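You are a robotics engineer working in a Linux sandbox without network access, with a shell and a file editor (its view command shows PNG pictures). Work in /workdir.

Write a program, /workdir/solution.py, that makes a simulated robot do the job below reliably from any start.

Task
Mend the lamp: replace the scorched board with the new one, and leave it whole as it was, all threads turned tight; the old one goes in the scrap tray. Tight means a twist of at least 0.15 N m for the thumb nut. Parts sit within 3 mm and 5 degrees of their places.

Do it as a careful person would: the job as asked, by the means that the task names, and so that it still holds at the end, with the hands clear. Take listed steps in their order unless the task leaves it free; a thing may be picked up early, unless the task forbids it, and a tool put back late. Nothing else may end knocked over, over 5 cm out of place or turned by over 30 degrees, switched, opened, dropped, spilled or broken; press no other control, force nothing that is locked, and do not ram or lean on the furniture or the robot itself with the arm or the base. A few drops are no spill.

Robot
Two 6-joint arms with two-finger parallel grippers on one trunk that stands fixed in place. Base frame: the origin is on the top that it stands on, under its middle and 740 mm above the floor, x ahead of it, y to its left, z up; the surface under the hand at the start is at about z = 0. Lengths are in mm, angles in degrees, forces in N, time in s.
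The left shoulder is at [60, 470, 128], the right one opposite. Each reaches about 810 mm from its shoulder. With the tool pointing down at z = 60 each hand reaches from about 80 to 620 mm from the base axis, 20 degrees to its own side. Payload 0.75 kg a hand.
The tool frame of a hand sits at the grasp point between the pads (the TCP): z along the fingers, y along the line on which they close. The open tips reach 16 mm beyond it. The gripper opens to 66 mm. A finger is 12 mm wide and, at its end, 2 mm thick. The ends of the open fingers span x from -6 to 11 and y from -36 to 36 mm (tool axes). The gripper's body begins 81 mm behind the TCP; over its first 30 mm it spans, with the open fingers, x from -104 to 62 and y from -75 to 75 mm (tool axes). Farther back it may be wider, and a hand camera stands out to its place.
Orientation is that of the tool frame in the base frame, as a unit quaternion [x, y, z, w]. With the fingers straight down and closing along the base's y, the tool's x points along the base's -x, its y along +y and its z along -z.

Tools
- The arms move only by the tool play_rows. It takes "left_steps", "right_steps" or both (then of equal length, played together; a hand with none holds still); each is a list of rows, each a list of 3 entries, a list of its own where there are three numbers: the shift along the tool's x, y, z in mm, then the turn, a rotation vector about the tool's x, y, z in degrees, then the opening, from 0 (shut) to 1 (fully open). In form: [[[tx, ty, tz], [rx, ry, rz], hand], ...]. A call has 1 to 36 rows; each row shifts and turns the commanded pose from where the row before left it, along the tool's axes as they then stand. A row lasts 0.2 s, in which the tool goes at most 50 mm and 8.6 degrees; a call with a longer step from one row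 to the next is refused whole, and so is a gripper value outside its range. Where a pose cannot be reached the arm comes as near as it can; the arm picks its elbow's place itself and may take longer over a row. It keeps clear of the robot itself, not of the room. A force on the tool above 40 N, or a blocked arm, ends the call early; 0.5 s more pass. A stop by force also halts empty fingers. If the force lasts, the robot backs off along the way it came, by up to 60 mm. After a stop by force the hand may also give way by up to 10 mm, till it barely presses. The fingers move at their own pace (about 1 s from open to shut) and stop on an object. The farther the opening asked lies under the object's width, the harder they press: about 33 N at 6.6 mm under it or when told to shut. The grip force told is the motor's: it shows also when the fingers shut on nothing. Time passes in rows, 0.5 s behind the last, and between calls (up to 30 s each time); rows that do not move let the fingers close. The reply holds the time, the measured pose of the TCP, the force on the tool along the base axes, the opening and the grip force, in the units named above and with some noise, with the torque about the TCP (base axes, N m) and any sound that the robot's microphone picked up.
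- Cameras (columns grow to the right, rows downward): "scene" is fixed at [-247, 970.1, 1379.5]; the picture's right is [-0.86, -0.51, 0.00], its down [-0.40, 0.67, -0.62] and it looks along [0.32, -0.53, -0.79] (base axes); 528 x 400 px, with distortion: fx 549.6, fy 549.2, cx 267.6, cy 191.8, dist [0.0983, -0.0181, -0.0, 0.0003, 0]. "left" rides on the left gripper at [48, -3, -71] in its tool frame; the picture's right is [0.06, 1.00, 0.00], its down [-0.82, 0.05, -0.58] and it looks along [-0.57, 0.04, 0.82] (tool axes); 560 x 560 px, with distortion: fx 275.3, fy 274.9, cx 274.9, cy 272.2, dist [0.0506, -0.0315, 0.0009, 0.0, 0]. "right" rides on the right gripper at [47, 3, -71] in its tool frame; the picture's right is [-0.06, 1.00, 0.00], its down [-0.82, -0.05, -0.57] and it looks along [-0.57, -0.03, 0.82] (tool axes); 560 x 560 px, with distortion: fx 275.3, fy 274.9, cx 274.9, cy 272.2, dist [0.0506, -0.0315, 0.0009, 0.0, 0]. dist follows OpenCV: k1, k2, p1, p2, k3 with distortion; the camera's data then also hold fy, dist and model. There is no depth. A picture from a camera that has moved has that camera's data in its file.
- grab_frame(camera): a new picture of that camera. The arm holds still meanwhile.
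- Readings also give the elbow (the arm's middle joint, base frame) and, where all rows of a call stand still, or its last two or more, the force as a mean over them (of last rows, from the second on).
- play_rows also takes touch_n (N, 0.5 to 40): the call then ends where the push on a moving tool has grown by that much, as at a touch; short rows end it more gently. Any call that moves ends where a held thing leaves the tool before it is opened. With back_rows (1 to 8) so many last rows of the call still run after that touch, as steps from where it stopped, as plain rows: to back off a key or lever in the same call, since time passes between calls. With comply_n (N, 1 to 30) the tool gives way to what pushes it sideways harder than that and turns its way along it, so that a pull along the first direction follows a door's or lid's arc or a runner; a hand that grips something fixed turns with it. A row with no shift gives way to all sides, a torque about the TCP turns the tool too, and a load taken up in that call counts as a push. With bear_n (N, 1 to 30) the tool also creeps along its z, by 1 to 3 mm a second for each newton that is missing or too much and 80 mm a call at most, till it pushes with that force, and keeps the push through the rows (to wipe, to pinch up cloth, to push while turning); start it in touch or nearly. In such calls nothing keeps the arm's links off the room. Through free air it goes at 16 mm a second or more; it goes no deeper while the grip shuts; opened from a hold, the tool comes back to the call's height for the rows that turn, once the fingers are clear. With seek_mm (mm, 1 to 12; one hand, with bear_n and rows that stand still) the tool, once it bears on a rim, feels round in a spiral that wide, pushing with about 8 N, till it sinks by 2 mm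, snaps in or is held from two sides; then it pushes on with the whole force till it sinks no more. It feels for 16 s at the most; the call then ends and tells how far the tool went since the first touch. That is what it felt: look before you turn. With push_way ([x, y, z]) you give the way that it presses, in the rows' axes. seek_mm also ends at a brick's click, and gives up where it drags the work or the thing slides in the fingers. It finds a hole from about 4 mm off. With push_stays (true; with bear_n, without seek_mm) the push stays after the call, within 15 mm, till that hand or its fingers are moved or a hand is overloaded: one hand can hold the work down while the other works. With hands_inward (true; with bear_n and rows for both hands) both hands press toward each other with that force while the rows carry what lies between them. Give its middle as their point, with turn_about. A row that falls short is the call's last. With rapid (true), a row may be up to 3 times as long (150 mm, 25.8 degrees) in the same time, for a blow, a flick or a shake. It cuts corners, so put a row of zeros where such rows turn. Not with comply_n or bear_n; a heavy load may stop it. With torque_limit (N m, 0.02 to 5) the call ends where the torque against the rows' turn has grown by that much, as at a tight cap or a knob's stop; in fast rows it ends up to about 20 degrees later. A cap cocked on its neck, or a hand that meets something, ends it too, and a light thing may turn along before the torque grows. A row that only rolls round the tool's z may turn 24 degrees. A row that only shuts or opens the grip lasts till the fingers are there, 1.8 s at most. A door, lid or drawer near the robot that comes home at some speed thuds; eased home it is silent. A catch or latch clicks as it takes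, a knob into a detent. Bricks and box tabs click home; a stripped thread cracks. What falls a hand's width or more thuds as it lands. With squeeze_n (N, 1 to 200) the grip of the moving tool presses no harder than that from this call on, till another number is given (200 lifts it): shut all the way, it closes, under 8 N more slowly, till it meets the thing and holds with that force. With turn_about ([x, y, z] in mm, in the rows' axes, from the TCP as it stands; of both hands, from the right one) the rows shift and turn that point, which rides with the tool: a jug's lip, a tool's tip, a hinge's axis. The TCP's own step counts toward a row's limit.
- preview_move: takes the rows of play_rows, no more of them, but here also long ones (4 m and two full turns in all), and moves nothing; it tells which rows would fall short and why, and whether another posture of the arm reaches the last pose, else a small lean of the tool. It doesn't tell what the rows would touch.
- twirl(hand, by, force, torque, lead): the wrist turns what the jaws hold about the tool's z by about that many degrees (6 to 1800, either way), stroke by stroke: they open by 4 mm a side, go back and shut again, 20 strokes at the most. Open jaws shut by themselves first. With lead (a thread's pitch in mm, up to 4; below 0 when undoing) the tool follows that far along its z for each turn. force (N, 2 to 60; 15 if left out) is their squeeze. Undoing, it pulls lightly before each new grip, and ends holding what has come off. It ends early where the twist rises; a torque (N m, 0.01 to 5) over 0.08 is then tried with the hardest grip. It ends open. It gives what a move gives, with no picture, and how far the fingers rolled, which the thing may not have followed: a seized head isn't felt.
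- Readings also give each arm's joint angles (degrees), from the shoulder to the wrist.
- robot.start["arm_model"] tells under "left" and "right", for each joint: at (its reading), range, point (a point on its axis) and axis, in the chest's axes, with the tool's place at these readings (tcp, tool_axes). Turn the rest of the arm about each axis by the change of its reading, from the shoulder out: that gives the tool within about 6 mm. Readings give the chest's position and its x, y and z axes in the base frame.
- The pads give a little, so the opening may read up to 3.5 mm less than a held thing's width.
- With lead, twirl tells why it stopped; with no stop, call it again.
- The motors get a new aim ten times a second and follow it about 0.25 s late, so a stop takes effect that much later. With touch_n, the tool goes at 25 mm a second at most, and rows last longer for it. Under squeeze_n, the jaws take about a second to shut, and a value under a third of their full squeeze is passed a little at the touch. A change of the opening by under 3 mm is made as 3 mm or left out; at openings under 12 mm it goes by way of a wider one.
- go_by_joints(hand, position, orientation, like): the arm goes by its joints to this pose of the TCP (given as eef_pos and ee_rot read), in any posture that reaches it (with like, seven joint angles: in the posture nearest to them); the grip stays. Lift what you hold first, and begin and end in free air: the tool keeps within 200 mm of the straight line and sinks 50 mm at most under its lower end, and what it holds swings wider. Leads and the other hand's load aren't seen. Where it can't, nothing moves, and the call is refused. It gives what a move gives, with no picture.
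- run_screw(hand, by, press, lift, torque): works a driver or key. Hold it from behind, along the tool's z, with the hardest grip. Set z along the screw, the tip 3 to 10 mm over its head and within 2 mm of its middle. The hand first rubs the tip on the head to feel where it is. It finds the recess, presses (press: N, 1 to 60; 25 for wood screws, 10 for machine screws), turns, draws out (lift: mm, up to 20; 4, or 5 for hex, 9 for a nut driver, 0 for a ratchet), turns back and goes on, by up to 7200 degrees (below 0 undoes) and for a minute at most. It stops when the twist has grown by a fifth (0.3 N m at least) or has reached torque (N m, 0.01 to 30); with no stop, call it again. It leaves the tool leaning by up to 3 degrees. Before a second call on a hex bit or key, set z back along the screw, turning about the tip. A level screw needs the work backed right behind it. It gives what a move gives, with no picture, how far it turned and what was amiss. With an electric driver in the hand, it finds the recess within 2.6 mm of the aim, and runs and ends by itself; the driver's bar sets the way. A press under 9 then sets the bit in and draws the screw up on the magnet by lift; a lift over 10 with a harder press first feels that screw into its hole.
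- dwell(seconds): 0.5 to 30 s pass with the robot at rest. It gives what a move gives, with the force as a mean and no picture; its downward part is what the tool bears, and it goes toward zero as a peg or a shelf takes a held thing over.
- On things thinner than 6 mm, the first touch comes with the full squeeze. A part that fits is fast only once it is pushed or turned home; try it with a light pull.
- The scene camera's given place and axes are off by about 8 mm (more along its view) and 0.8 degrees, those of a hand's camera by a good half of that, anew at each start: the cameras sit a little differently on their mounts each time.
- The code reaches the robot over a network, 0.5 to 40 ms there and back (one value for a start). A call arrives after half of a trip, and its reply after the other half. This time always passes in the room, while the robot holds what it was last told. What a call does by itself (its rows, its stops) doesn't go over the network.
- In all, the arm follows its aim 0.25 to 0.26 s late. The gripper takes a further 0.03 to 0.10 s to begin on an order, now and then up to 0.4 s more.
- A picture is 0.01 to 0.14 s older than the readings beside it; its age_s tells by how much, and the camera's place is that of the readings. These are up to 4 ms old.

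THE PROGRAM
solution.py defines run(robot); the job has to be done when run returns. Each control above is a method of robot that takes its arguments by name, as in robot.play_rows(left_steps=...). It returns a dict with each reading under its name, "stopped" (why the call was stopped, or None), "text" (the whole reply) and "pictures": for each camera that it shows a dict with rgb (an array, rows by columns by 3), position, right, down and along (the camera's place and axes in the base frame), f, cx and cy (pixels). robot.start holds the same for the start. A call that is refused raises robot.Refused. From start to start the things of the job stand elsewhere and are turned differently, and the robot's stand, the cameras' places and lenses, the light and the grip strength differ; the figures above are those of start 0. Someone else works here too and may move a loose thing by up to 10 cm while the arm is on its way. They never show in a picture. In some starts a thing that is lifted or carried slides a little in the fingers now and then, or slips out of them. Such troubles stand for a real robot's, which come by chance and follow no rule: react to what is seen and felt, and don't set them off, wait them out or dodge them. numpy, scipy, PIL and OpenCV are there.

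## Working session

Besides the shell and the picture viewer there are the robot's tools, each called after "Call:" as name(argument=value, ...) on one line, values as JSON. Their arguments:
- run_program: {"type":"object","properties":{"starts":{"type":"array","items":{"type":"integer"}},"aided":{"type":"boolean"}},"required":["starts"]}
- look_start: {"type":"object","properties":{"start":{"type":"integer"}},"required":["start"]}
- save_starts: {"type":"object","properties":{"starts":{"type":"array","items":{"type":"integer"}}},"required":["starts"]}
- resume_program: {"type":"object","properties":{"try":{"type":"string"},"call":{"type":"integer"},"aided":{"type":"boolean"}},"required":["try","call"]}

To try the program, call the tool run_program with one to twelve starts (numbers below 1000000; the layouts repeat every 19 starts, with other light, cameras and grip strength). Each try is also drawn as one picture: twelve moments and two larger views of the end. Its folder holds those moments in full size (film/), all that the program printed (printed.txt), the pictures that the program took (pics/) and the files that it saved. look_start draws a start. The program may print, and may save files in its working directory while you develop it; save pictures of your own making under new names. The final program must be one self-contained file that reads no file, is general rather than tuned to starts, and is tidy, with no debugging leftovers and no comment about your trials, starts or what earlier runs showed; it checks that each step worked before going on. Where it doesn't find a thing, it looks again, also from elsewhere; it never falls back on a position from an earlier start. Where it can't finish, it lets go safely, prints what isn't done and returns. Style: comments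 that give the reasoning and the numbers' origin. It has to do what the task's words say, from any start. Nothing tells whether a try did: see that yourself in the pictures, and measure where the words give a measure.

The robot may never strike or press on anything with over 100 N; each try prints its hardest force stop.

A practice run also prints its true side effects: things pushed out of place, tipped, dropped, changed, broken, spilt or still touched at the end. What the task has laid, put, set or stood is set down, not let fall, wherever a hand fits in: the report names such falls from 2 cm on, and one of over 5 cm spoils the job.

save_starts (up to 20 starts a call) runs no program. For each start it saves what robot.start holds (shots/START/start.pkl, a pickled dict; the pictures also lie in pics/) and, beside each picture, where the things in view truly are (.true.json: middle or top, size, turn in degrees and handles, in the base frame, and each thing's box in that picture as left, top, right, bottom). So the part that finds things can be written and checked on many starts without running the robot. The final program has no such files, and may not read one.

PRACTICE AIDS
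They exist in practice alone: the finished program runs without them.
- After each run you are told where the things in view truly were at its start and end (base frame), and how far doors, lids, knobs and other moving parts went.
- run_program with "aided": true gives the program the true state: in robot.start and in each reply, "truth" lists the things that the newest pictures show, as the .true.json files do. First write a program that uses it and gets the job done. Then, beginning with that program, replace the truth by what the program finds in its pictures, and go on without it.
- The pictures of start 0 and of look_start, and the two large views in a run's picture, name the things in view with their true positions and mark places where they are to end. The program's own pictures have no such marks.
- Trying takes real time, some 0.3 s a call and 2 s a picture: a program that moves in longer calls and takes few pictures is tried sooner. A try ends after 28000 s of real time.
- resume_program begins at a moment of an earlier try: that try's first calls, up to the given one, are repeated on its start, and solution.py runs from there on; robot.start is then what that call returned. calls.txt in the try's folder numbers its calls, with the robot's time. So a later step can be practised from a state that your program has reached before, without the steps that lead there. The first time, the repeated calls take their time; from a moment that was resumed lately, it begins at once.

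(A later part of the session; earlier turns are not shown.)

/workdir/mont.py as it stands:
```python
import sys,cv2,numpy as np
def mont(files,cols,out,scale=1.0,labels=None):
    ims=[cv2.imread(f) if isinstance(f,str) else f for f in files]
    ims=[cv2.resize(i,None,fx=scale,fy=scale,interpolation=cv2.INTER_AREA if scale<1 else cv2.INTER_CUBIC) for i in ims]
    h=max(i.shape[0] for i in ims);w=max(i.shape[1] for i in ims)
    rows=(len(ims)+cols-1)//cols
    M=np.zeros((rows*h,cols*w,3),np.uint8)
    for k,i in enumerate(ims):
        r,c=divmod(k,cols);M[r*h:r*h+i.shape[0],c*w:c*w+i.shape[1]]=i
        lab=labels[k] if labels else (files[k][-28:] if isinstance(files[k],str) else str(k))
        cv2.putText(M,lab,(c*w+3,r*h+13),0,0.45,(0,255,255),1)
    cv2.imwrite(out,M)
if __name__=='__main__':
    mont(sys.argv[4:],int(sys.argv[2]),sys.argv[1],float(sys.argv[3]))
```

Call:
resume_program(try="005_start0", call=47, aided=true)

```text
start 0: the program ran to its end; ended at 192 s after 84 calls; force stops 0; side effects: none; picture: runs/006_start0/film.png
truly, at the start (base frame, mm): lamp case middle [359.0, 108.0, 33.0], turned -120.0 degrees; new board middle [205.0, 326.0, 6.0], turned 113.0 degrees; lamp reflector middle [359.0, 108.0, 41.0], turned -120.0 degrees; lamp lens middle [359.0, 108.0, 57.0], turned -120.0 degrees; thumb nut middle [411.0, 197.0, 63.0], turned -120.0 degrees; thumb nut middle [306.0, 19.0, 63.0], turned -120.0 degrees; scrap tray top [315.0, -210.0, 4.0], turned -109.0 degrees; scrap tray middle [315.0, -210.0, 14.0], turned -109.0 degrees; leaflet middle [613.0, 164.0, 133.0], turned -91.0 degrees
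truly, at the end (base frame, mm): lamp case middle [358.0, 108.0, 33.0], turned -120.0 degrees; new board middle [205.0, 326.0, 6.0], turned 113.0 degrees; lamp reflector middle [358.0, 108.0, 41.0], turned -120.0 degrees; lamp lens middle [358.0, 107.0, 58.0], turned -120.0 degrees; thumb nut middle [410.0, 197.0, 69.0], turned 135.0 degrees; thumb nut middle [307.0, 19.0, 63.0], turned -119.0 degrees; scrap tray top [315.0, -210.0, 4.0], turned -109.0 degrees; leaflet middle [613.0, 164.0, 133.0], turned -91.0 degrees; scrap tray middle [315.0, -210.0, 14.0], turned -109.0 degrees
1.24  0.62  7.26] [2.2, -1.8, 0.6] [0.23, 0.15, -0.03] 138.2
  lamp 0.8421052631578947 [-0.03 -0.19  0.05  0.02  0.01 -0.02] nut 0.85 [-103.1    -0.05   62.73] in hand [-0.14 -0.18 18.48]
   truth lamp case [358.0, 108.0, 33.0] -120.0 0 
   truth thumb nut [410.0, 197.0, 69.0] 87.0 2 
   truth thumb nut [307.0, 19.0, 63.0] -119.0 0 
CHECKPOINT s7 call 100 t 138.2
8 20.5 [ 38.49  21.93  88.46  -1.36  70.69 149.52] [-1.04  0.91  7.16] [-0.6, 0.6, -0.3] [0.19, 0.09, -0.07] 147.5
  lamp 0.8421052631578947 [-0.11  0.28  0.03  0.01  0.01 -0.03] nut 0.5238095238095238 [-102.98   -0.02   63.45] in hand [ 0.38 -0.11 17.61]
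   truth lamp case [358.0, 108.0, 33.0] -120.0 0 
   truth thumb nut [409.0, 197.0, 69.0] 26.0 1 
   truth thumb nut [307.0, 19.0, 63.0] -119.0 0 
CHECKPOINT s8 call 105 t 147.5
9 19.1 [ 38.62  22.01  88.4   -1.49  70.46 150.11] [-0.55 -0.17  6.85] [2.3, -1.3, 2.6] [0.2, 0.17, -0.04] 156.8
  lamp 0.8421052631578947 [ 0.23  0.04 -0.16 -0.04 -0.02  0.11] nut 0.8 [-102.96    0.03   62.17] in hand [-0.77  0.21 18.8 ]
   truth lamp case [358.0, 108.0, 33.0] -120.0 0 
   truth thumb nut [410.0, 197.0, 69.0] -40.0 0 
   truth thumb nut [307.0, 19.0, 63.0] -119.0 0 
CHECKPOINT s9 call 110 t 156.8
10 19.1 [ 38.62  22.01  88.52  -1.6   70.57 149.74] [-1.15  0.72  6.24] [-1.8, 1.3, 0.0] [-0.12, -0.11, -0.04] 168.8
  lamp 0.8421052631578947 [-0.17 -0.05  0.1   0.03  0.01 -0.04] nut 0.5 [-103.05   -0.01   63.7 ] in hand [ 0.17 -0.17 16.52]
   truth lamp case [358.0, 108.0, 33.0] -120.0 0 
   truth thumb nut [409.0, 198.0, 69.0] -95.0 1 
   truth thumb nut [307.0, 19.0, 63.0] -119.0 0 
CHECKPOINT s10 call 118 t 168.8
11 20.5 [ 38.58  21.96  88.6   -1.61  70.43 150.12] [-0.85  0.93  6.24] [-0.8, 0.3, 1.5] [-0.08, 0.05, 0.0] 178.5
  lamp 0.8421052631578947 [ 0.2  -0.04  0.06  0.02  0.01  0.03] nut 0.5454545454545454 [-103.14    0.06   62.62] in hand [ 0.26  0.33 17.54]
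   truth lamp case [358.0, 108.0, 33.0] -120.0 0 
   truth thumb nut [410.0, 197.0, 69.0] -156.0 1 
   truth thumb nut [307.0, 19.0, 63.0] -119.0 0 
CHECKPOINT s11 call 123 t 178.5
12 19.1 [ 38.32  21.57  88.74  -1.02  70.41 149.81] [-1.02  1.2   8.58] [-5.3, 3.9, -0.3] [-0.16, -0.16, 0.02] 189.6
  lamp 0.8947368421052632 [-0.11 -0.22  0.01 -0.04  0.   -0.04] nut 0.6 [-103.19    0.15   62.63] in hand [ 0.33  0.03 19.85]
   truth lamp case [358.0, 108.0, 33.0] -120.0 0 
   truth thumb nut [410.0, 197.0, 69.0] 135.0 0 
   truth thumb nut [307.0, 19.0, 63.0] -119.0 0 
CHECKPOINT s12 call 130 t 189.6
```

```bash
cd /workdir; d=runs/006_start0; grep -v -e CHECK -e '307.0' -e 'lamp case' $d/printed.txt | head -34; python3 mont.py v/a.png 4 0.75 $(ls $d/pics/*_left.png | tail -13 | sed -n '1p;4p;6p;7p;8p;9p;11p;13p')
```

```text
-146 -147.49029759311424 [0.0, -0.28, -0.22]
-142 -142.90100951903383 [0.0, 0.08, -0.11]
-138 -139.04741889843854 [0.23, 0.06, -0.2]
-134 -134.45058895595628 [-0.38, -0.22, -0.07]
-130 -130.4121438701767 [0.27, 0.34, -0.04]
-126 -126.62591881138113 [0.26, 0.37, -0.01]
-122 -122.40419823792396 [0.1, 0.33, 0.0]
0 19.1 [ 38.53  22.25  89.34  -1.3   68.8  149.89] [-0.11 -0.44  0.37] [-4.5, 4.4, -0.3] [-0.35, -0.06, 0.02] 62.7
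  lamp 0.8055555555555556 [ 0.37 -0.31 -0.57 -0.13 -0.07 -0.26] nut 0.7 [-103.11   -0.08   56.8 ] in hand [-0.77 -0.01 17.54]
   truth thumb nut [411.0, 197.0, 64.0] 179.0 0 
   truth thumb nut [306.0, 19.0, 63.0] -119.0 0 
1 20.5 [ 38.49  22.18  89.46  -1.3   68.75 149.85] [-0.2   0.06  0.27] [-1.9, 3.1, 1.2] [-0.08, 0.02, -0.01] 73.2
  lamp 0.9444444444444444 [-0.07 -0.01 -0.31 -0.24 -0.03  0.17] nut 0.7619047619047619 [-103.04   -0.08   57.9 ] in hand [-0.36  0.11 16.71]
   truth thumb nut [411.0, 197.0, 65.0] 117.0 0 
   truth thumb nut [306.0, 19.0, 63.0] -119.0 0 
2 19.1 [ 38.48  22.17  89.26  -1.51  69.43 149.59] [-0.72  1.44  1.35] [-1.2, 0.6, 2.5] [-0.19, -0.1, -0.06] 84.4
  lamp 0.9459459459459459 [-0.09 -0.21 -0.02 -0.2   0.02  0.01] nut 0.6 [-102.93    0.02   59.36] in hand [ 1.36  0.11 16.3 ]
   truth thumb nut [411.0, 197.0, 65.0] 46.0 0 
   truth thumb nut [306.0, 19.0, 63.0] -119.0 0 
3 20.5 [ 38.47  22.2   89.33  -1.48  69.68 149.72] [-1.72  2.23  0.85] [-2.0, 2.5, 3.0] [-0.24, 0.09, 0.01] 93.7
  lamp 0.918918918918919 [ 0.03 -0.63  0.15 -0.09  0.03  0.27] nut 0.7142857142857143 [-102.99   -0.07   59.87] in hand [ 1.64  0.11 15.06]
   truth thumb nut [410.0, 197.0, 66.0] -15.0 0 
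4 19.1 [ 38.47  22.07  88.75  -1.14  69.91 149.51] [-0.52 -0.18  4.68] [1.7, -1.1, 1.9] [0.13, 0.3, -0.07] 107.3
  lamp 0.918918918918919 [-0.    0.13  0.04 -0.09  0.02  0.05] nut 0.5 [-103.03    0.06   60.81] in hand [-0.96  0.08 17.9 ]
   truth thumb nut [410.0, 197.0, 67.0] -88.0 0 
5 19.8 [ 38.49  21.93  88.93  -1.15  69.76 150.03] [-0.82 -0.07  4.88] [-2.5, 2.5, 0.7] [-0.22, -0.05, -0.01] 116.7
  lamp 0.8378378378378378 [-0.08 -0.   -0.05 -0.02 -0.    0.06] nut 0.7 [-102.99   -0.01   61.57] in hand [-0.93 -0.08 17.4 ]
   truth thumb nut [410.0, 197.0, 68.0] -145.0 0 
6 20.1 [ 38.53  21.96  88.47  -1.36  70.54 149.98] [-0.84  0.42  6.86] [-6.3, 4.2, 0.0] [-0.14, -0.13, -0.01] 127.8
  lamp 0.8421052631578947 [ 0.06  0.04  0.06  0.02  0.01 -0.02] nut 0.7619047619047619 [-103.02   -0.06   62.34] in hand [-0.29  0.1  18.53]
   truth thumb nut [410.0, 197.0, 69.0] 148.0 0 
7 19.1 [ 38.54  21.86  88.56  -1.37  70.55 149.42] [-1.24  0.62  7.26] [2.2, -1.8, 0.6] [0.23, 0.15, -0.03] 138.2
  lamp 0.8421052631578947 [-0.03 -0.19  0.05  0.02  0.01 -0.02] nut 0.85 [-103.1    -0.05   62.73] in hand [-0.14 -0.18 18.48]
   truth thumb nut [410.0, 197.0, 69.0] 87.0 2 
```

View /workdir/v/a.png

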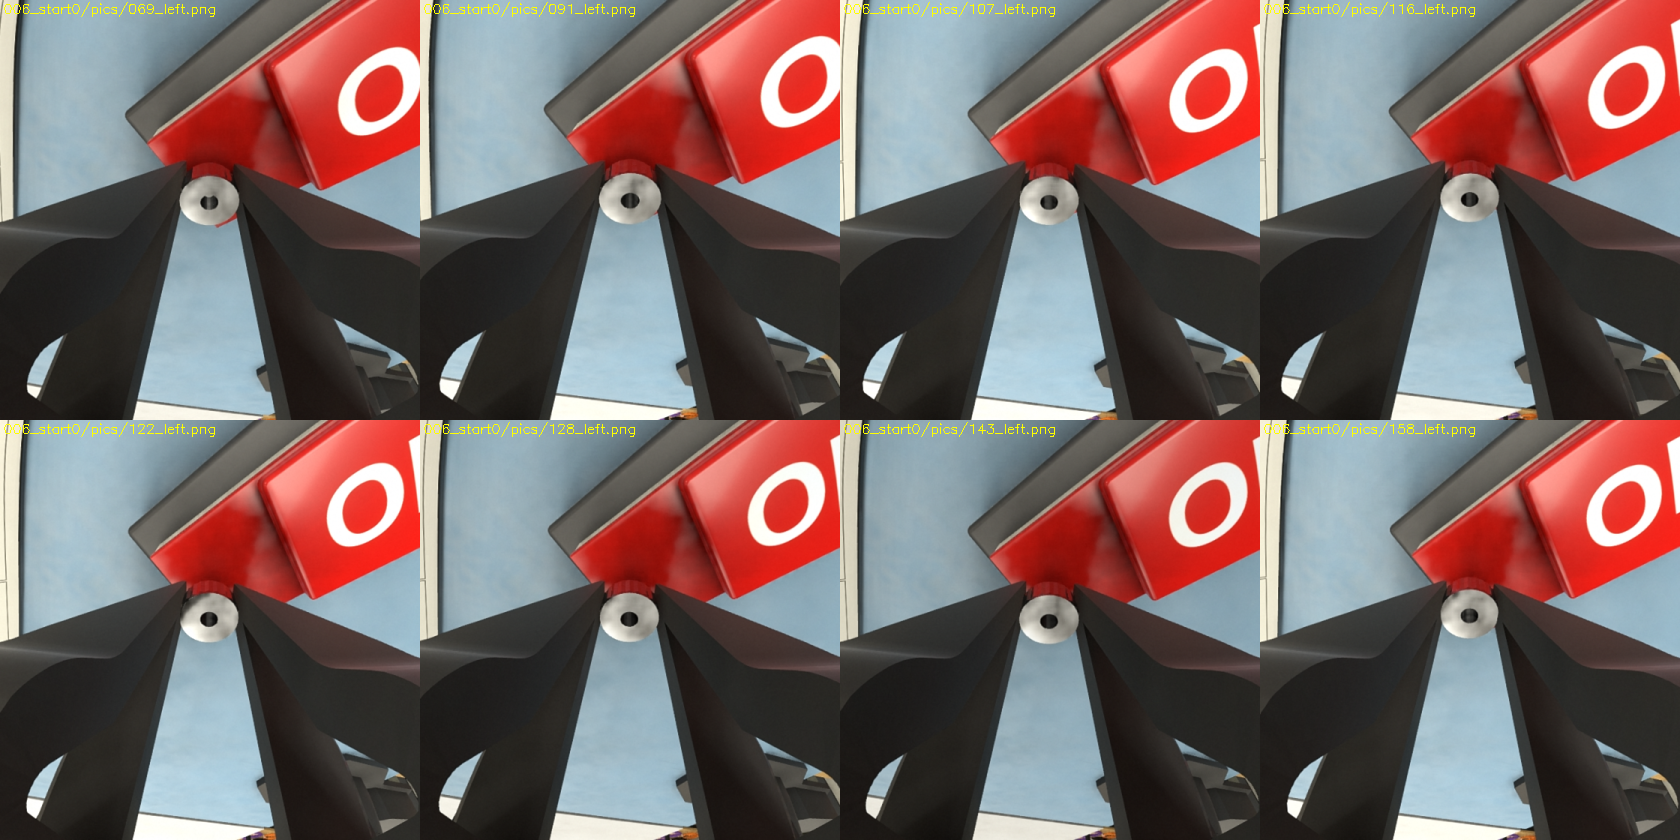

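```bash
cd /workdir && ls -la . src runs && wc -l src/*.py *.py
```

```text
.:
total 1780
drwxr-xr-x  9 agent agent    4096 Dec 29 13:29 .
drwxr-xr-x 22 root  root     4096 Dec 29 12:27 ..
-rw-r--r--  1 agent agent     337 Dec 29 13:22 build.py
-rw-r--r--  1 agent agent    2500 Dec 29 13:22 dev.py
-rw-r--r--  1 agent agent    6430 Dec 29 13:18 fit.py
-rw-r--r--  1 agent agent 1684231 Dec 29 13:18 fits.pkl
-rw-r--r--  1 agent agent    1742 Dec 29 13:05 kin.py
-rw-r--r--  1 agent agent   26892 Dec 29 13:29 lib.py
-rw-r--r--  1 agent agent     782 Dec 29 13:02 mont.py
drwxr-xr-x  2 agent agent    4096 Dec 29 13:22 old
drwxr-xr-x  2 agent agent    4096 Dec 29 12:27 pics
drwxr-xr-x  8 agent agent    4096 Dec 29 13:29 runs
drwxr-xr-x 21 agent agent    4096 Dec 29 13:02 shots
-rw-r--r--  1 agent agent   28268 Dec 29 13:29 solution.py
drwxr-xr-x  2 agent agent    4096 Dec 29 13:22 src
drwxr-xr-x  3 agent agent    4096 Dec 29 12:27 start0
-rw-r--r--  1 agent agent     668 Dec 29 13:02 t1.py
drwxr-xr-x  2 agent agent    4096 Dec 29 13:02 v
-rw-r--r--  1 agent agent    1873 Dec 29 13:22 x1.py
-rw-r--r--  1 agent agent    1375 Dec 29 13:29 x2.py

runs:
total 32
drwxr-xr-x 8 agent agent 4096 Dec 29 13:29 .
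drwxr-xr-x 9 agent agent 4096 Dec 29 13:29 ..
drwxr-xr-x 4 agent agent 4096 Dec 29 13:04 002_start0
drwxr-xr-x 4 agent agent 4096 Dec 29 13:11 003_start2
drwxr-xr-x 4 agent agent 4096 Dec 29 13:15 004_start0
drwxr-xr-x 4 agent agent 4096 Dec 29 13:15 004_start4
drwxr-xr-x 4 agent agent 4096 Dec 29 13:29 005_start0
drwxr-xr-x 4 agent agent 4096 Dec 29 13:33 006_start0

src:
total 40
drwxr-xr-x 2 agent agent  4096 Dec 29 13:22 .
drwxr-xr-x 9 agent agent  4096 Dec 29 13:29 ..
-rw-r--r-- 1 agent agent  1828 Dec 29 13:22 a_base.py
-rw-r--r-- 1 agent agent 10995 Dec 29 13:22 b_vision.py
-rw-r--r-- 1 agent agent  3110 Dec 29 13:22 c_parts.py
-rw-r--r-- 1 agent agent  7393 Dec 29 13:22 d_arm.py
-rw-r--r-- 1 agent agent  1066 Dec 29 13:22 e_job.py
   83 src/a_base.py
  216 src/b_vision.py
   70 src/c_parts.py
  150 src/d_arm.py
   21 src/e_job.py
    6 build.py
   46 dev.py
  115 fit.py
   38 kin.py
  586 lib.py
   14 mont.py
  616 solution.py
   12 t1.py
   36 x1.py
   29 x2.py
 2038 total
```

```bash
cd /workdir && cat src/a_base.py src/b_vision.py
```

```text
import cv2
import numpy as np
from scipy.optimize import least_squares
from scipy.spatial.transform import Rotation


class Trouble(Exception):
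    """A step did not work and could not be put right."""


# ---------------------------------------------------------------- geometry

def turn(vector):
    return Rotation.from_rotvec(vector).as_matrix()


def rotvec(matrix):
    return Rotation.from_matrix(matrix).as_rotvec()


def frame(rotation=np.eye(3), origin=(0, 0, 0)):
    pose = np.eye(4)
    pose[:3, :3] = rotation
    pose[:3, 3] = origin
    return pose


def shift(x=0.0, y=0.0, z=0.0):
    return frame(origin=(x, y, z))


def spin(axis, degrees):
    return frame(turn(np.eye(3)["xyz".index(axis)] * np.radians(degrees)))


def flat(x, y, yaw, z=0.0):
    """The pose of something that lies level."""
    return shift(x, y, z) @ spin("z", yaw)


def inv(pose):
    return frame(pose[:3, :3].T, -pose[:3, :3].T @ pose[:3, 3])


def apply(pose, points):
    return np.asarray(points, float) @ pose[:3, :3].T + pose[:3, 3]


def twist(six):
    return frame(turn(six[3:]), six[:3])


def untwist(pose):
    return np.r_[pose[:3, 3], rotvec(pose[:3, :3])]


def unit(v):
    return v / np.maximum(np.linalg.norm(v, axis=-1, keepdims=True), 1e-12)


def yaw_of(pose):
    return np.degrees(np.arctan2(pose[1, 0], pose[0, 0]))


def tilt_of(pose):
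    return np.degrees(np.arccos(min(1.0, abs(pose[2, 2]))))


def levelled(pose, z):
    return flat(pose[0, 3], pose[1, 3], yaw_of(pose), z)


def wrap(degrees, period=360.0):
    return (degrees + period / 2) % period - period / 2


def apart(a, b):
    """Distance of two poses, seen from above."""
    return float(np.hypot(*(a[:2, 3] - b[:2, 3])))


# Fingers straight down; the camera then looks along the +x of the frame that this is put on.
DOWN = spin("y", 180)


# ---------------------------------------------------------------- pictures

class Picture:
    """One camera picture, its lens and (as .pose) where the camera is believed to be."""

    def __init__(self, data):
        axes = np.array([data["right"], data["down"], data["along"]], float).T
        self.pose = frame(Rotation.from_matrix(axes).as_matrix(), data["position"])
        self.focal = np.array([data["f"], data.get("fy", data["f"])], float)
        self.centre = np.array([data["cx"], data["cy"]], float)
        self.dist = np.array(data.get("dist", np.zeros(5)), float)
        self.rgb = np.asarray(data["rgb"])
        self.smooth = cv2.GaussianBlur(self.rgb.astype(np.float32), (0, 0), 0.7)
        self.size = np.array(self.rgb.shape[1::-1])
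        self.hidden = np.zeros(self.rgb.shape[:2], np.uint8)

    def pixel(self, points):
        """Project points given in the camera's frame."""
        depth = np.maximum(points[..., 2], 1e-3)
        x, y = points[..., 0] / depth, points[..., 1] / depth
        k1, k2, p1, p2, k3 = self.dist
        r2 = np.minimum(x * x + y * y, 2.2)  # beyond the picture's corner the polynomial folds back
        gain = 1 + r2 * (k1 + r2 * (k2 + r2 * k3))
        bent = [x * gain + 2 * p1 * x * y + p2 * (r2 + 2 * x * x),
                y * gain + p1 * (r2 + 2 * y * y) + 2 * p2 * x * y]
        return np.stack(bent, -1) * self.focal + self.centre

    def shows(self, points):
        """Pixels of points in the camera's frame, and whether each is in the picture and not behind a finger."""
        pixels = self.pixel(points)
        ok = (points[..., 2] > 15) & (pixels > 3).all(-1) & (pixels < self.size - 4).all(-1)
        whole = np.clip(np.round(pixels), 0, self.size - 1).astype(int)
        return pixels, ok & (self.hidden[whole[..., 1], whole[..., 0]] == 0)

    def sample(self, pixels, image=None):
        pixels = np.clip(pixels, -9, 9999).astype(np.float32)
        return cv2.remap(self.smooth if image is None else image, pixels[..., 0], pixels[..., 1],
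                         cv2.INTER_LINEAR, borderMode=cv2.BORDER_REPLICATE)


# An edge is a row of 12 numbers: point, tangent, outward direction, and the way in RGB
# in which the inside differs from the outside (zeros: any way).
RED, DARK, PALE, ANY = (1, -0.5, -0.5), (-0.3, -0.3, -0.5), (-0.3, 0.6, 0.6), (0, 0, 0)


def edge_rows(points, tangent, outward, sense):
    return np.hstack([points] + [np.broadcast_to(v, points.shape) for v in (tangent, outward, sense)])


def line(start, end, outward, sense, pitch=3.0):
    start, end = np.array(start, float), np.array(end, float)
    count = max(2, int(np.linalg.norm(end - start) / pitch))
    points = start + (end - start) * ((np.arange(count) + 0.5) / count)[:, None]
    return edge_rows(points, unit(end - start), outward, sense)


def ring(centre, radius, sense, count=20):
    angle = (np.arange(count) + 0.5) * 2 * np.pi / count
    outward = np.c_[np.cos(angle), np.sin(angle), 0 * angle]
    return edge_rows(np.array(centre) + radius * outward, np.cross([0, 0, 1], outward), outward, sense)


def outline(box, eye, sense, rounding=0.0, pitch=3.0):
    """The silhouette of a box (centre, half sizes) with rounded edges, as seen from eye."""
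    centre, core = np.array(box[0], float), np.array(box[1], float) - rounding
    rows = [np.zeros((0, 12))]
    for a in range(3):
        along, b, c = np.eye(3)[a], (a + 1) % 3, (a + 2) % 3
        for side_b, side_c in ((-1, -1), (-1, 1), (1, -1), (1, 1)):
            middle = centre + np.eye(3)[b] * side_b * core[b] + np.eye(3)[c] * side_c * core[c]
            sight = (eye - middle) * (1 - along)
            lean = min(1.0, rounding / np.linalg.norm(sight))
            for hand in (-1, 1):
                outward = hand * np.cross(along, unit(sight)) * np.sqrt(1 - lean ** 2) + unit(sight) * lean
                if outward[b] * side_b > 0 and outward[c] * side_c > 0:
                    at = middle + rounding * outward
                    rows.append(line(at - along * core[a], at + along * core[a], outward, sense, pitch))
    return np.vstack(rows)


def crosses(eye, points, box, margin=0.0, beyond=False):
    """Whether the sight lines to points meet a box on their way (or, with beyond, anywhere)."""
    sight = points - eye
    sight = np.where(abs(sight) < 1e-9, 1e-9, sight)
    half = np.array(box[1]) + margin
    near, far = (box[0] - half - eye) / sight, (box[0] + half - eye) / sight
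    enter, leave = np.minimum(near, far).max(1), np.maximum(near, far).min(1)
    return (enter < leave) & (leave > 0) & (beyond | (enter < 1))


def clear_of(edges, eye, boxes, margin=0.0, beyond=False):
    for box in boxes:
        edges = edges[~crosses(eye, edges[:, :3], box, margin, beyond)]
    return edges


def measure_edges(picture, pose, edges, reach):
    """Look across each visible model edge, reach pixels to either side, for the colour step that suits it.

    Returns the model points, the pixels found, the normals in the picture and a weight from 0 to 1."""
    pixels, ok = picture.shows(apply(pose, edges[:, :3]))
    edges, pixels = edges[ok], pixels[ok]
    if len(edges) == 0:
        return edges[:, :3], pixels, pixels, np.zeros(0)
    tangent = unit(picture.pixel(apply(pose, edges[:, :3] + 0.1 * edges[:, 3:6])) - pixels)
    normal = tangent[:, ::-1] * [1, -1]
    outward = picture.pixel(apply(pose, edges[:, :3] + 0.1 * edges[:, 6:9])) - pixels
    normal *= np.where((outward * normal).sum(1) < 0, -1, 1)[:, None]
    steps = np.arange(-reach - 1, reach + 1.01, 0.5)
    across = pixels[:, None] + steps[None, :, None] * normal[:, None]
    profile = sum(picture.sample(across + k * tangent[:, None]) for k in (-1.2, 0, 1.2)) / 3
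    slope, steps = profile[:, :-2] - profile[:, 2:], steps[1:-1]
    sense = edges[:, 9:12]
    score = np.where(sense.any(1)[:, None], np.einsum("nmc,nc->nm", slope, sense),
                     np.linalg.norm(slope, axis=2) / np.sqrt(3))
    peak = np.zeros(score.shape, bool)
    peak[:, 1:-1] = (score[:, 1:-1] >= score[:, :-2]) & (score[:, 1:-1] > score[:, 2:])
    merit = np.sqrt(np.maximum(score, 0)) * np.exp(-0.5 * (steps / (0.8 * reach)) ** 2)
    best = np.clip(np.argmax(np.where(peak, merit, -1), 1), 1, len(steps) - 2)
    each = np.arange(len(edges))
    left, top, right = score[each, best - 1], score[each, best], score[each, best + 1]
    offset = steps[best] + 0.25 * np.clip((left - right) / np.minimum(left - 2 * top + right, -1e-6), -1, 1)
    # Grain makes steps of about 2 grey levels per pixel; from 12 on an edge counts fully.
    weight = np.where(peak[each, best], np.clip((top - 2) / 10, 0, 1), 0)
    return edges[:, :3], pixels + offset[:, None] * normal, normal, weight


class Fit:
    """A fitted pose, the share of its edges that the pictures bear out, and how firmly they pin it."""

    def __init__(self, pose, share=0.0, count=0, firmness=np.zeros((6, 6))):
        self.pose, self.share, self.count, self.firmness = pose, share, count, firmness


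def fit_pose(sights, guess, sigma, reaches=(10, 6, 3, 2, 2), start=None):
    """Lay a body's model edges on those in pictures.

    sights: (picture, the camera's pose, edges as a function of the eye in the body's frame).
    sigma says how far the body may lie off the guess: mm along and degrees about its own axes."""
    prior = np.diag(1 / (np.array(sigma, float) * np.r_[1, 1, 1, [np.pi / 180] * 3]) ** 2)
    pose = guess if start is None else start
    for reach in reaches:
        found = []
        for picture, camera, edges in sights:
            seen = inv(camera) @ pose
            found.append(measure_edges(picture, seen, edges(inv(seen)[:3, 3]), reach))
        weight = np.concatenate([f[3] for f in found])
        if len(weight) < 8:
            return Fit(pose)

        def misses(at):
            return np.concatenate([((pixels - picture.pixel(apply(inv(camera) @ at, points))) * normal).sum(1)
                                   for (picture, camera, _), (points, pixels, normal, _) in zip(sights, found)])

        miss = misses(pose)
        slopes = np.stack([(miss - misses(pose @ twist(np.eye(6)[k] * step))) / step
                           for k, step in enumerate([1e-2] * 3 + [1e-4] * 3)], 1)
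        for round_ in range(4):
            scale = max(0.5, reach / (2 + round_))
            trust = weight / (1 + (miss / scale) ** 2) ** 2 / (2 * scale) ** 2
            firmness = slopes.T @ (slopes * trust[:, None])
            pull = slopes.T @ (trust * miss) + prior @ untwist(inv(pose) @ guess)
            pose = pose @ twist(np.linalg.solve(firmness + prior, pull))
            miss = misses(pose)
    good = (abs(miss) < 1) & (weight > 0.25)
    return Fit(pose, good.mean(), int(good.sum()), firmness)


def from_above(picture, pose, half, step):
    """The picture as it lies on the xy plane of pose: colours, where they are known, and the points."""
    x, y = np.meshgrid(np.arange(-half[0], half[0] + step / 2, step), np.arange(-half[1], half[1] + step / 2, step))
    points = apply(pose, np.stack([x, y, 0 * x], -1))
    pixels, known = picture.shows(apply(inv(picture.pose), points))
    return picture.sample(pixels), known, points


def is_red(rgb):
    r, g, b = np.moveaxis(rgb, -1, 0)
    return (r - g > 0.16 * r + 6) & (g - b < 0.6 * (r - g))


def is_green(rgb):
    r, g, b = np.moveaxis(rgb, -1, 0)
    return (g - r > 0.1 * g + 3) & (g - b > 0.1 * g + 3)


def is_yellow(rgb):
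    r, g, b = np.moveaxis(rgb, -1, 0)
    return (g - b > 0.3 * r + 6) & (r > g)


def find_slab(picture, test, size, around, span, yaws, step=2.0):
    """Where a level oblong of one colour lies within span of the pose around (in its xy plane).

    Returns the pose and a score: 1 where all of it is seen in that colour and none of its surroundings."""
    reach = span + size[0] / 2 + 12
    rgb, known, points = from_above(picture, around, (reach, reach), step)
    votes = np.where(known, np.where(test(rgb), 1.0, -1.0), 0.0).astype(np.float32)
    radius = int(np.hypot(size[0] + 24, size[1] + 24) / 2 / step)
    x, y = np.meshgrid(*[np.arange(-radius, radius + 1) * step] * 2)
    near = np.linalg.norm(points[..., :2] - around[:2, 3], axis=-1) <= span
    coloured, other = np.maximum(votes, 0), np.maximum(-votes, 0)
    best = (around, -1.0)
    for yaw in yaws:
        c, s = np.cos(np.radians(yaw)), np.sin(np.radians(yaw))
        out = np.maximum(abs(c * x + s * y) - size[0] / 2, abs(c * y - s * x) - size[1] / 2)
        inside, rim = (out <= 0).astype(np.float32), ((out > 0) & (out < 12)).astype(np.float32)
        score = (cv2.filter2D(coloured, -1, inside - rim, borderType=cv2.BORDER_CONSTANT)
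                 - 0.5 * cv2.filter2D(other, -1, inside, borderType=cv2.BORDER_CONSTANT)) / inside.sum()
        score[~near] = -1
        at = np.unravel_index(np.argmax(score), score.shape)
        if score[at] > best[1]:
            best = (frame(around[:3, :3], points[at]) @ spin("z", yaw), float(score[at]))
    return best
```

```bash
cd /workdir && cat src/c_parts.py src/d_arm.py src/e_job.py
```

```text
# ---------------------------------------------------------------- the parts
# Each part's frame lies in the middle of its underside, x along its length. Sizes are in mm.

STUD_X, STUD_TOP = 103.0, 65.0
CASE_TOP, LENS_SEAT, NUT_SEAT = 32.0, 50.0, 55.0
CASE_BOX = ((0, 0, 16), (125, 40, 16))
FLANGE_BOX = ((0, 0, 2.5), (115, 26, 2.5))
DOME_BOX = ((0, 0, 9), (75, 26, 6))
NUT_BOX = ((0, 0, 8), (11, 11, 8))


def moved(box, x=0.0, z=0.0):
    return np.array(box[0]) + [x, 0, z], box[1]


def lifted(edges, x=0.0, z=0.0):
    return edges + np.r_[x, 0, z, np.zeros(9)]


def nut_edges(eye):
    return np.vstack([ring((0, 0, 16), 11, ANY), ring((0, 0, 16), 3.15, DARK, 10)])


def lamp_edges(eye):
    """The lamp with its lens on; the nuts' places are left out, since their sides mirror the lens."""
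    nuts = [moved(NUT_BOX, x, NUT_SEAT) for x in (-STUD_X, STUD_X)]
    lens = outline(moved(FLANGE_BOX, z=LENS_SEAT), eye, RED)
    lens = clear_of(lens, eye, nuts + [moved(DOME_BOX, z=LENS_SEAT)], 1.0, True)
    case = outline(CASE_BOX, eye, DARK, 3.0, 5.0)
    case = clear_of(case[case[:, 2] > 10], eye, nuts + [((0, 0, 48.5), (115, 26, 16.5))], 1.5, True)
    return np.vstack([lens, case])


def whole_lamp_edges(eye):
    return np.vstack([lamp_edges(eye)] + [lifted(nut_edges(eye), x, NUT_SEAT) for x in (-STUD_X, STUD_X)])


# A fingertip's corners in the tool's frame, and how its two visible long edges run back from
# them, per mm of z: fitted to hand camera pictures at several openings.
TIP_Z, TIP_NEAR, TIP_FAR, TIP_THICK = 16.0, 8.3, -1.55, 2.0
OUTER_RUN, INNER_RUN = np.array([0.199, 0.437, -1]), np.array([-0.366, 0.102, -1])


def finger_lines(width):
    """For the +y finger: near corner, far corner, and points far up its outer and inner edges."""
    near, far = np.array([TIP_NEAR, width / 2 - 0.13, TIP_Z]), np.array([TIP_FAR, width / 2 - 0.13, TIP_Z])
    back = near + [0, TIP_THICK, 0]
    return near, far, back + np.outer(np.linspace(0, 45, 16), OUTER_RUN), far + np.outer(np.linspace(0, 75, 26), INNER_RUN)


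def finger_edges(width):
    near, far, outer, inner = finger_lines(width)
    one = np.vstack([line(near - [1, 0, 0], far + [1, 0, 0], (0, -1, 0.3), DARK, 0.8),
                     line(outer[1], outer[10], (1, 0, 0), DARK, 1.5),
                     line(inner[1], inner[15], (0, -1, 0), DARK, 2.0)])
    return np.vstack([one, one * np.r_[[1, -1, 1] * 3, 1, 1, 1]])


def finger_mask(picture, mount, width):
    """The part of a hand camera's picture that the fingers may hide, with 4 pixels to spare."""
    mask = np.zeros(picture.rgb.shape[:2], np.uint8)
    near, _, outer, inner = finger_lines(width)
    for side in (-1, 1):
        tip, out, inside = (picture.pixel(apply(inv(mount), p * [1, side, 1])) for p in (near, outer, inner))
        wing = picture.centre[0] + side * picture.size[0]
        corners = [[wing, out[-1, 1]], [wing, 2 * picture.size[1]], [inside[-1, 0], 2 * picture.size[1]]]
        cv2.fillPoly(mask, [np.round(np.vstack([tip, out, corners, inside[::-1]])).astype(np.int32)], 1)
    return cv2.dilate(mask, np.ones((9, 9), np.uint8))


# ---------------------------------------------------------------- the arms

OPEN = 66.0
REAL_JOINTS = [0, 1, 3, 4, 5, 6]  # the third of the seven angles is always 0


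class Arm:
    """One arm. Poses given to it are true poses; it keeps track of how they differ from its readings."""

    def __init__(self, robot, side):
        self.robot, self.side = robot, side
        model = robot.start["arm_model"][side]
        chest = np.array([0, 0, robot.start["chest position"][2]])
        self.zero = np.array(model["at"])[REAL_JOINTS]
        self.pivots = np.array(model["point"])[REAL_JOINTS] + chest
        self.axes = unit(np.array(model["axis"])[REAL_JOINTS])
        self.range = np.array(model["range"])[REAL_JOINTS]
        self.tool = frame(Rotation.from_matrix(np.array(model["tool_axes"]).T).as_matrix(), model["tcp"] + chest)
        self.shoulder = self.pivots[1]
        self.offsets = np.zeros(6)  # true joint angles less those read
        self.read(robot.start)
        self.command = self.joints.copy()
        self.opening = 1.0
        self.mount = inv(self.forward(self.joints)) @ Picture(robot.start["pictures"][side]).pose
        self.slack = np.array([0.15, 0.6, 0.35, 0.25, 0.25, 0.3])

    def forward(self, joints, with_slopes=False):
        pose, pivots, axes = np.eye(4), [], []
        for pivot, axis, angle in zip(self.pivots, self.axes, np.radians(joints - self.zero)):
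            pivots.append(apply(pose, pivot))
            axes.append(pose[:3, :3] @ axis)
            rotation = turn(axis * angle)
            pose = pose @ frame(rotation, pivot - rotation @ pivot)
        pose = pose @ self.tool
        if not with_slopes:
            return pose
        return pose, np.vstack([np.cross(axes, pose[:3, 3] - pivots).T, np.transpose(axes)])

    def inverse(self, pose, joints):
        """Joint angles for a pose, starting from joints; a degree counts like 3.5 mm, as at the wrist."""
        weights = np.array([1, 1, 1, 200, 200, 200.0])
        for _ in range(60):
            now, slopes = self.forward(joints, True)
            miss = weights * np.r_[pose[:3, 3] - now[:3, 3], rotvec(pose[:3, :3] @ now[:3, :3].T)]
            slopes = slopes * weights[:, None]
            step = np.degrees(np.linalg.solve(slopes.T @ slopes + 9 * np.eye(6), slopes.T @ miss))
            joints = joints + step * min(1.0, 15 / max(abs(step).max(), 1e-9))
            if abs(step).max() < 1e-3:
                break
        return joints

    def read(self, reply):
        self.reply = reply
        pose = frame(Rotation.from_quat(reply[self.side + "_ee_rot"]).as_matrix(), reply[self.side + "_eef_pos"])
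        # The pose is told more finely than the joint angles are.
        self.joints = self.inverse(pose, np.array(reply[self.side + "_joint angles"], float)[REAL_JOINTS])
        self.width = reply[self.side + "_grip_width"]

    @property
    def pose(self):
        return self.forward(self.joints + self.offsets)

    def solve(self, pose):
        """The readings at which the tool is truly at pose, with the elbow up and the wrist unflipped."""
        out = pose[:2, 3] - self.shoulder[:2]
        waist = np.degrees(np.arctan2(out[1], out[0])) * self.axes[0, 2]
        seed = np.array([waist, 5.0, 90.0, 0.0, 85.0, 0.0])
        seed[5] = np.degrees(rotvec(self.forward(seed)[:3, :3].T @ pose[:3, :3]) @ (self.tool[:3, :3].T @ self.axes[5]))
        joints = self.inverse(pose, seed) - self.offsets
        joints[5] = wrap(joints[5])
        return joints

    def follow(self, path, rest=0, **options):
        """Command a list of joint angles, one to a row, then rest for some rows."""
        path = list(path) + [path[-1]] * rest
        for first in range(0, len(path), 36):
            rows, before = [], self.forward(self.command)
            for joints in path[first:first + 36]:
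                after = self.forward(joints)
                step = untwist(inv(before) @ after)
                rows.append([step[:3].tolist(), np.degrees(step[3:]).tolist(), float(self.opening)])
                before = after
            self.read(self.robot.play_rows(**{self.side + "_steps": rows}, **options))
            self.command = joints.copy()
            if self.reply["stopped"]:
                self.command = self.joints.copy()
                return False
        return True

    def path_to(self, joints, stride):
        """Rows from the present command to joints, none longer than stride mm or a fifth of that in degrees."""
        count = 1
        while True:
            path = np.linspace(self.command, joints, count + 1)
            poses = [self.forward(q) for q in path]
            steps = np.array([untwist(inv(a) @ b) for a, b in zip(poses, poses[1:])])
            excess = max(np.linalg.norm(steps[:, :3], axis=1).max() / stride,
                         np.degrees(np.linalg.norm(steps[:, 3:], axis=1)).max() / min(8.0, stride / 3))
            if excess <= 1:
                return path[1:]
            count = max(count + 1, int(count * excess))

    def move(self, pose, stride=35.0, rest=0):
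        return self.follow(self.path_to(self.solve(pose), stride), rest)

    def grip(self, width, rest=1, **options):
        self.opening = float(np.clip(width / OPEN, 0, 1))
        return self.follow([self.command], rest, **options)

    def settle(self, pose, within=0.5, height=1.5, tries=8):
        """Bring the tool to pose by the readings: a joint only follows a command that leads it by its slack."""
        goal = self.solve(pose)
        for _ in range(tries):
            miss = untwist(inv(pose) @ self.pose)
            if np.hypot(*miss[:2]) < within and abs(miss[2]) < height and np.degrees(abs(miss[3:]).max()) < 0.6 * within:
                return True
            before, need = self.joints.copy(), goal - self.joints
            active = abs(need) > within * np.array([0.08, 0.2 * height / within, 0.1, 0.2, 0.2, 0.25])
            aim = np.where(active, goal + np.sign(need) * self.slack, self.joints)
            self.follow(self.path_to(aim, 10.0), 1)
            short = (goal - self.joints) * np.sign(need)
            self.slack = np.clip(self.slack + np.where(active, np.clip(0.6 * short, -0.25, 0.25), 0), 0.0, 2.0)
        return False

    def look(self):
        picture = Picture(self.robot.grab_frame(camera=self.side)["pictures"][self.side])
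        picture.joints, picture.width, picture.hand = self.joints.copy(), self.width, self.pose
        picture.pose = picture.hand @ self.mount
        picture.hidden = finger_mask(picture, self.mount, self.width)
        return picture

    def find_mount(self):
        """Find where the camera sits on the hand, from the fingers at two openings."""
        pictures = []
        for width in (24.0, OPEN):
            self.grip(width, 2)
            pictures.append(self.look())
            pictures[-1].hidden[:] = 0
        sights = [(p, self.mount, lambda eye, w=p.width: finger_edges(w)) for p in pictures]
        view = self.mount[:3, 2]
        fits = [fit_pose(sights, np.eye(4), (15, 15, 15, 0.5, 0.5, 0.5), (24, 16, 10, 6, 3, 2, 2), shift(*(view * depth)))
                for depth in (-12, 0, 12)]
        best = max(fits, key=lambda fit: fit.count)
        if best.share < 0.7:
            return False
        self.mount = inv(best.pose) @ self.mount
        self.mount_firmness = best.firmness
        return True


def calibrate(arm, lamp, pictures):
    """Joint offsets, camera mount and the lamp's place, from pictures of the lamp."""
    mount = arm.mount
    radians = np.r_[1, 1, 1, [np.pi / 180] * 3]
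    fingers = np.linalg.cholesky(arm.mount_firmness + np.diag((np.r_[0.1, 0.1, 0.1, 2, 2, 2] / radians) ** 2)).T
    seen = [(p, inv(p.pose) @ fit.pose, np.linalg.cholesky(fit.firmness + 1e-6 * np.eye(6)).T) for p, fit in pictures]

    def misses(x):
        at = lamp @ flat(*x[12:15])
        rows = [x[:6] / [1.0, 0.5, 0.7, 3, 2, 3], fingers @ (x[6:12] * radians)]
        for picture, in_camera, firm in seen:
            camera = arm.forward(picture.joints + x[:6]) @ twist(x[6:12] * radians) @ mount
            rows.append(0.7 * firm @ untwist(inv(camera @ in_camera) @ at))
        return np.concatenate(rows)

    result = least_squares(misses, np.r_[arm.offsets, np.zeros(9)], loss="soft_l1", f_scale=2.0)
    x = result.x
    print("cal", arm.side, x.round(2), round(result.cost, 1))
    return x[:6], twist(x[6:12] * radians) @ mount, lamp @ flat(*x[12:15])
```

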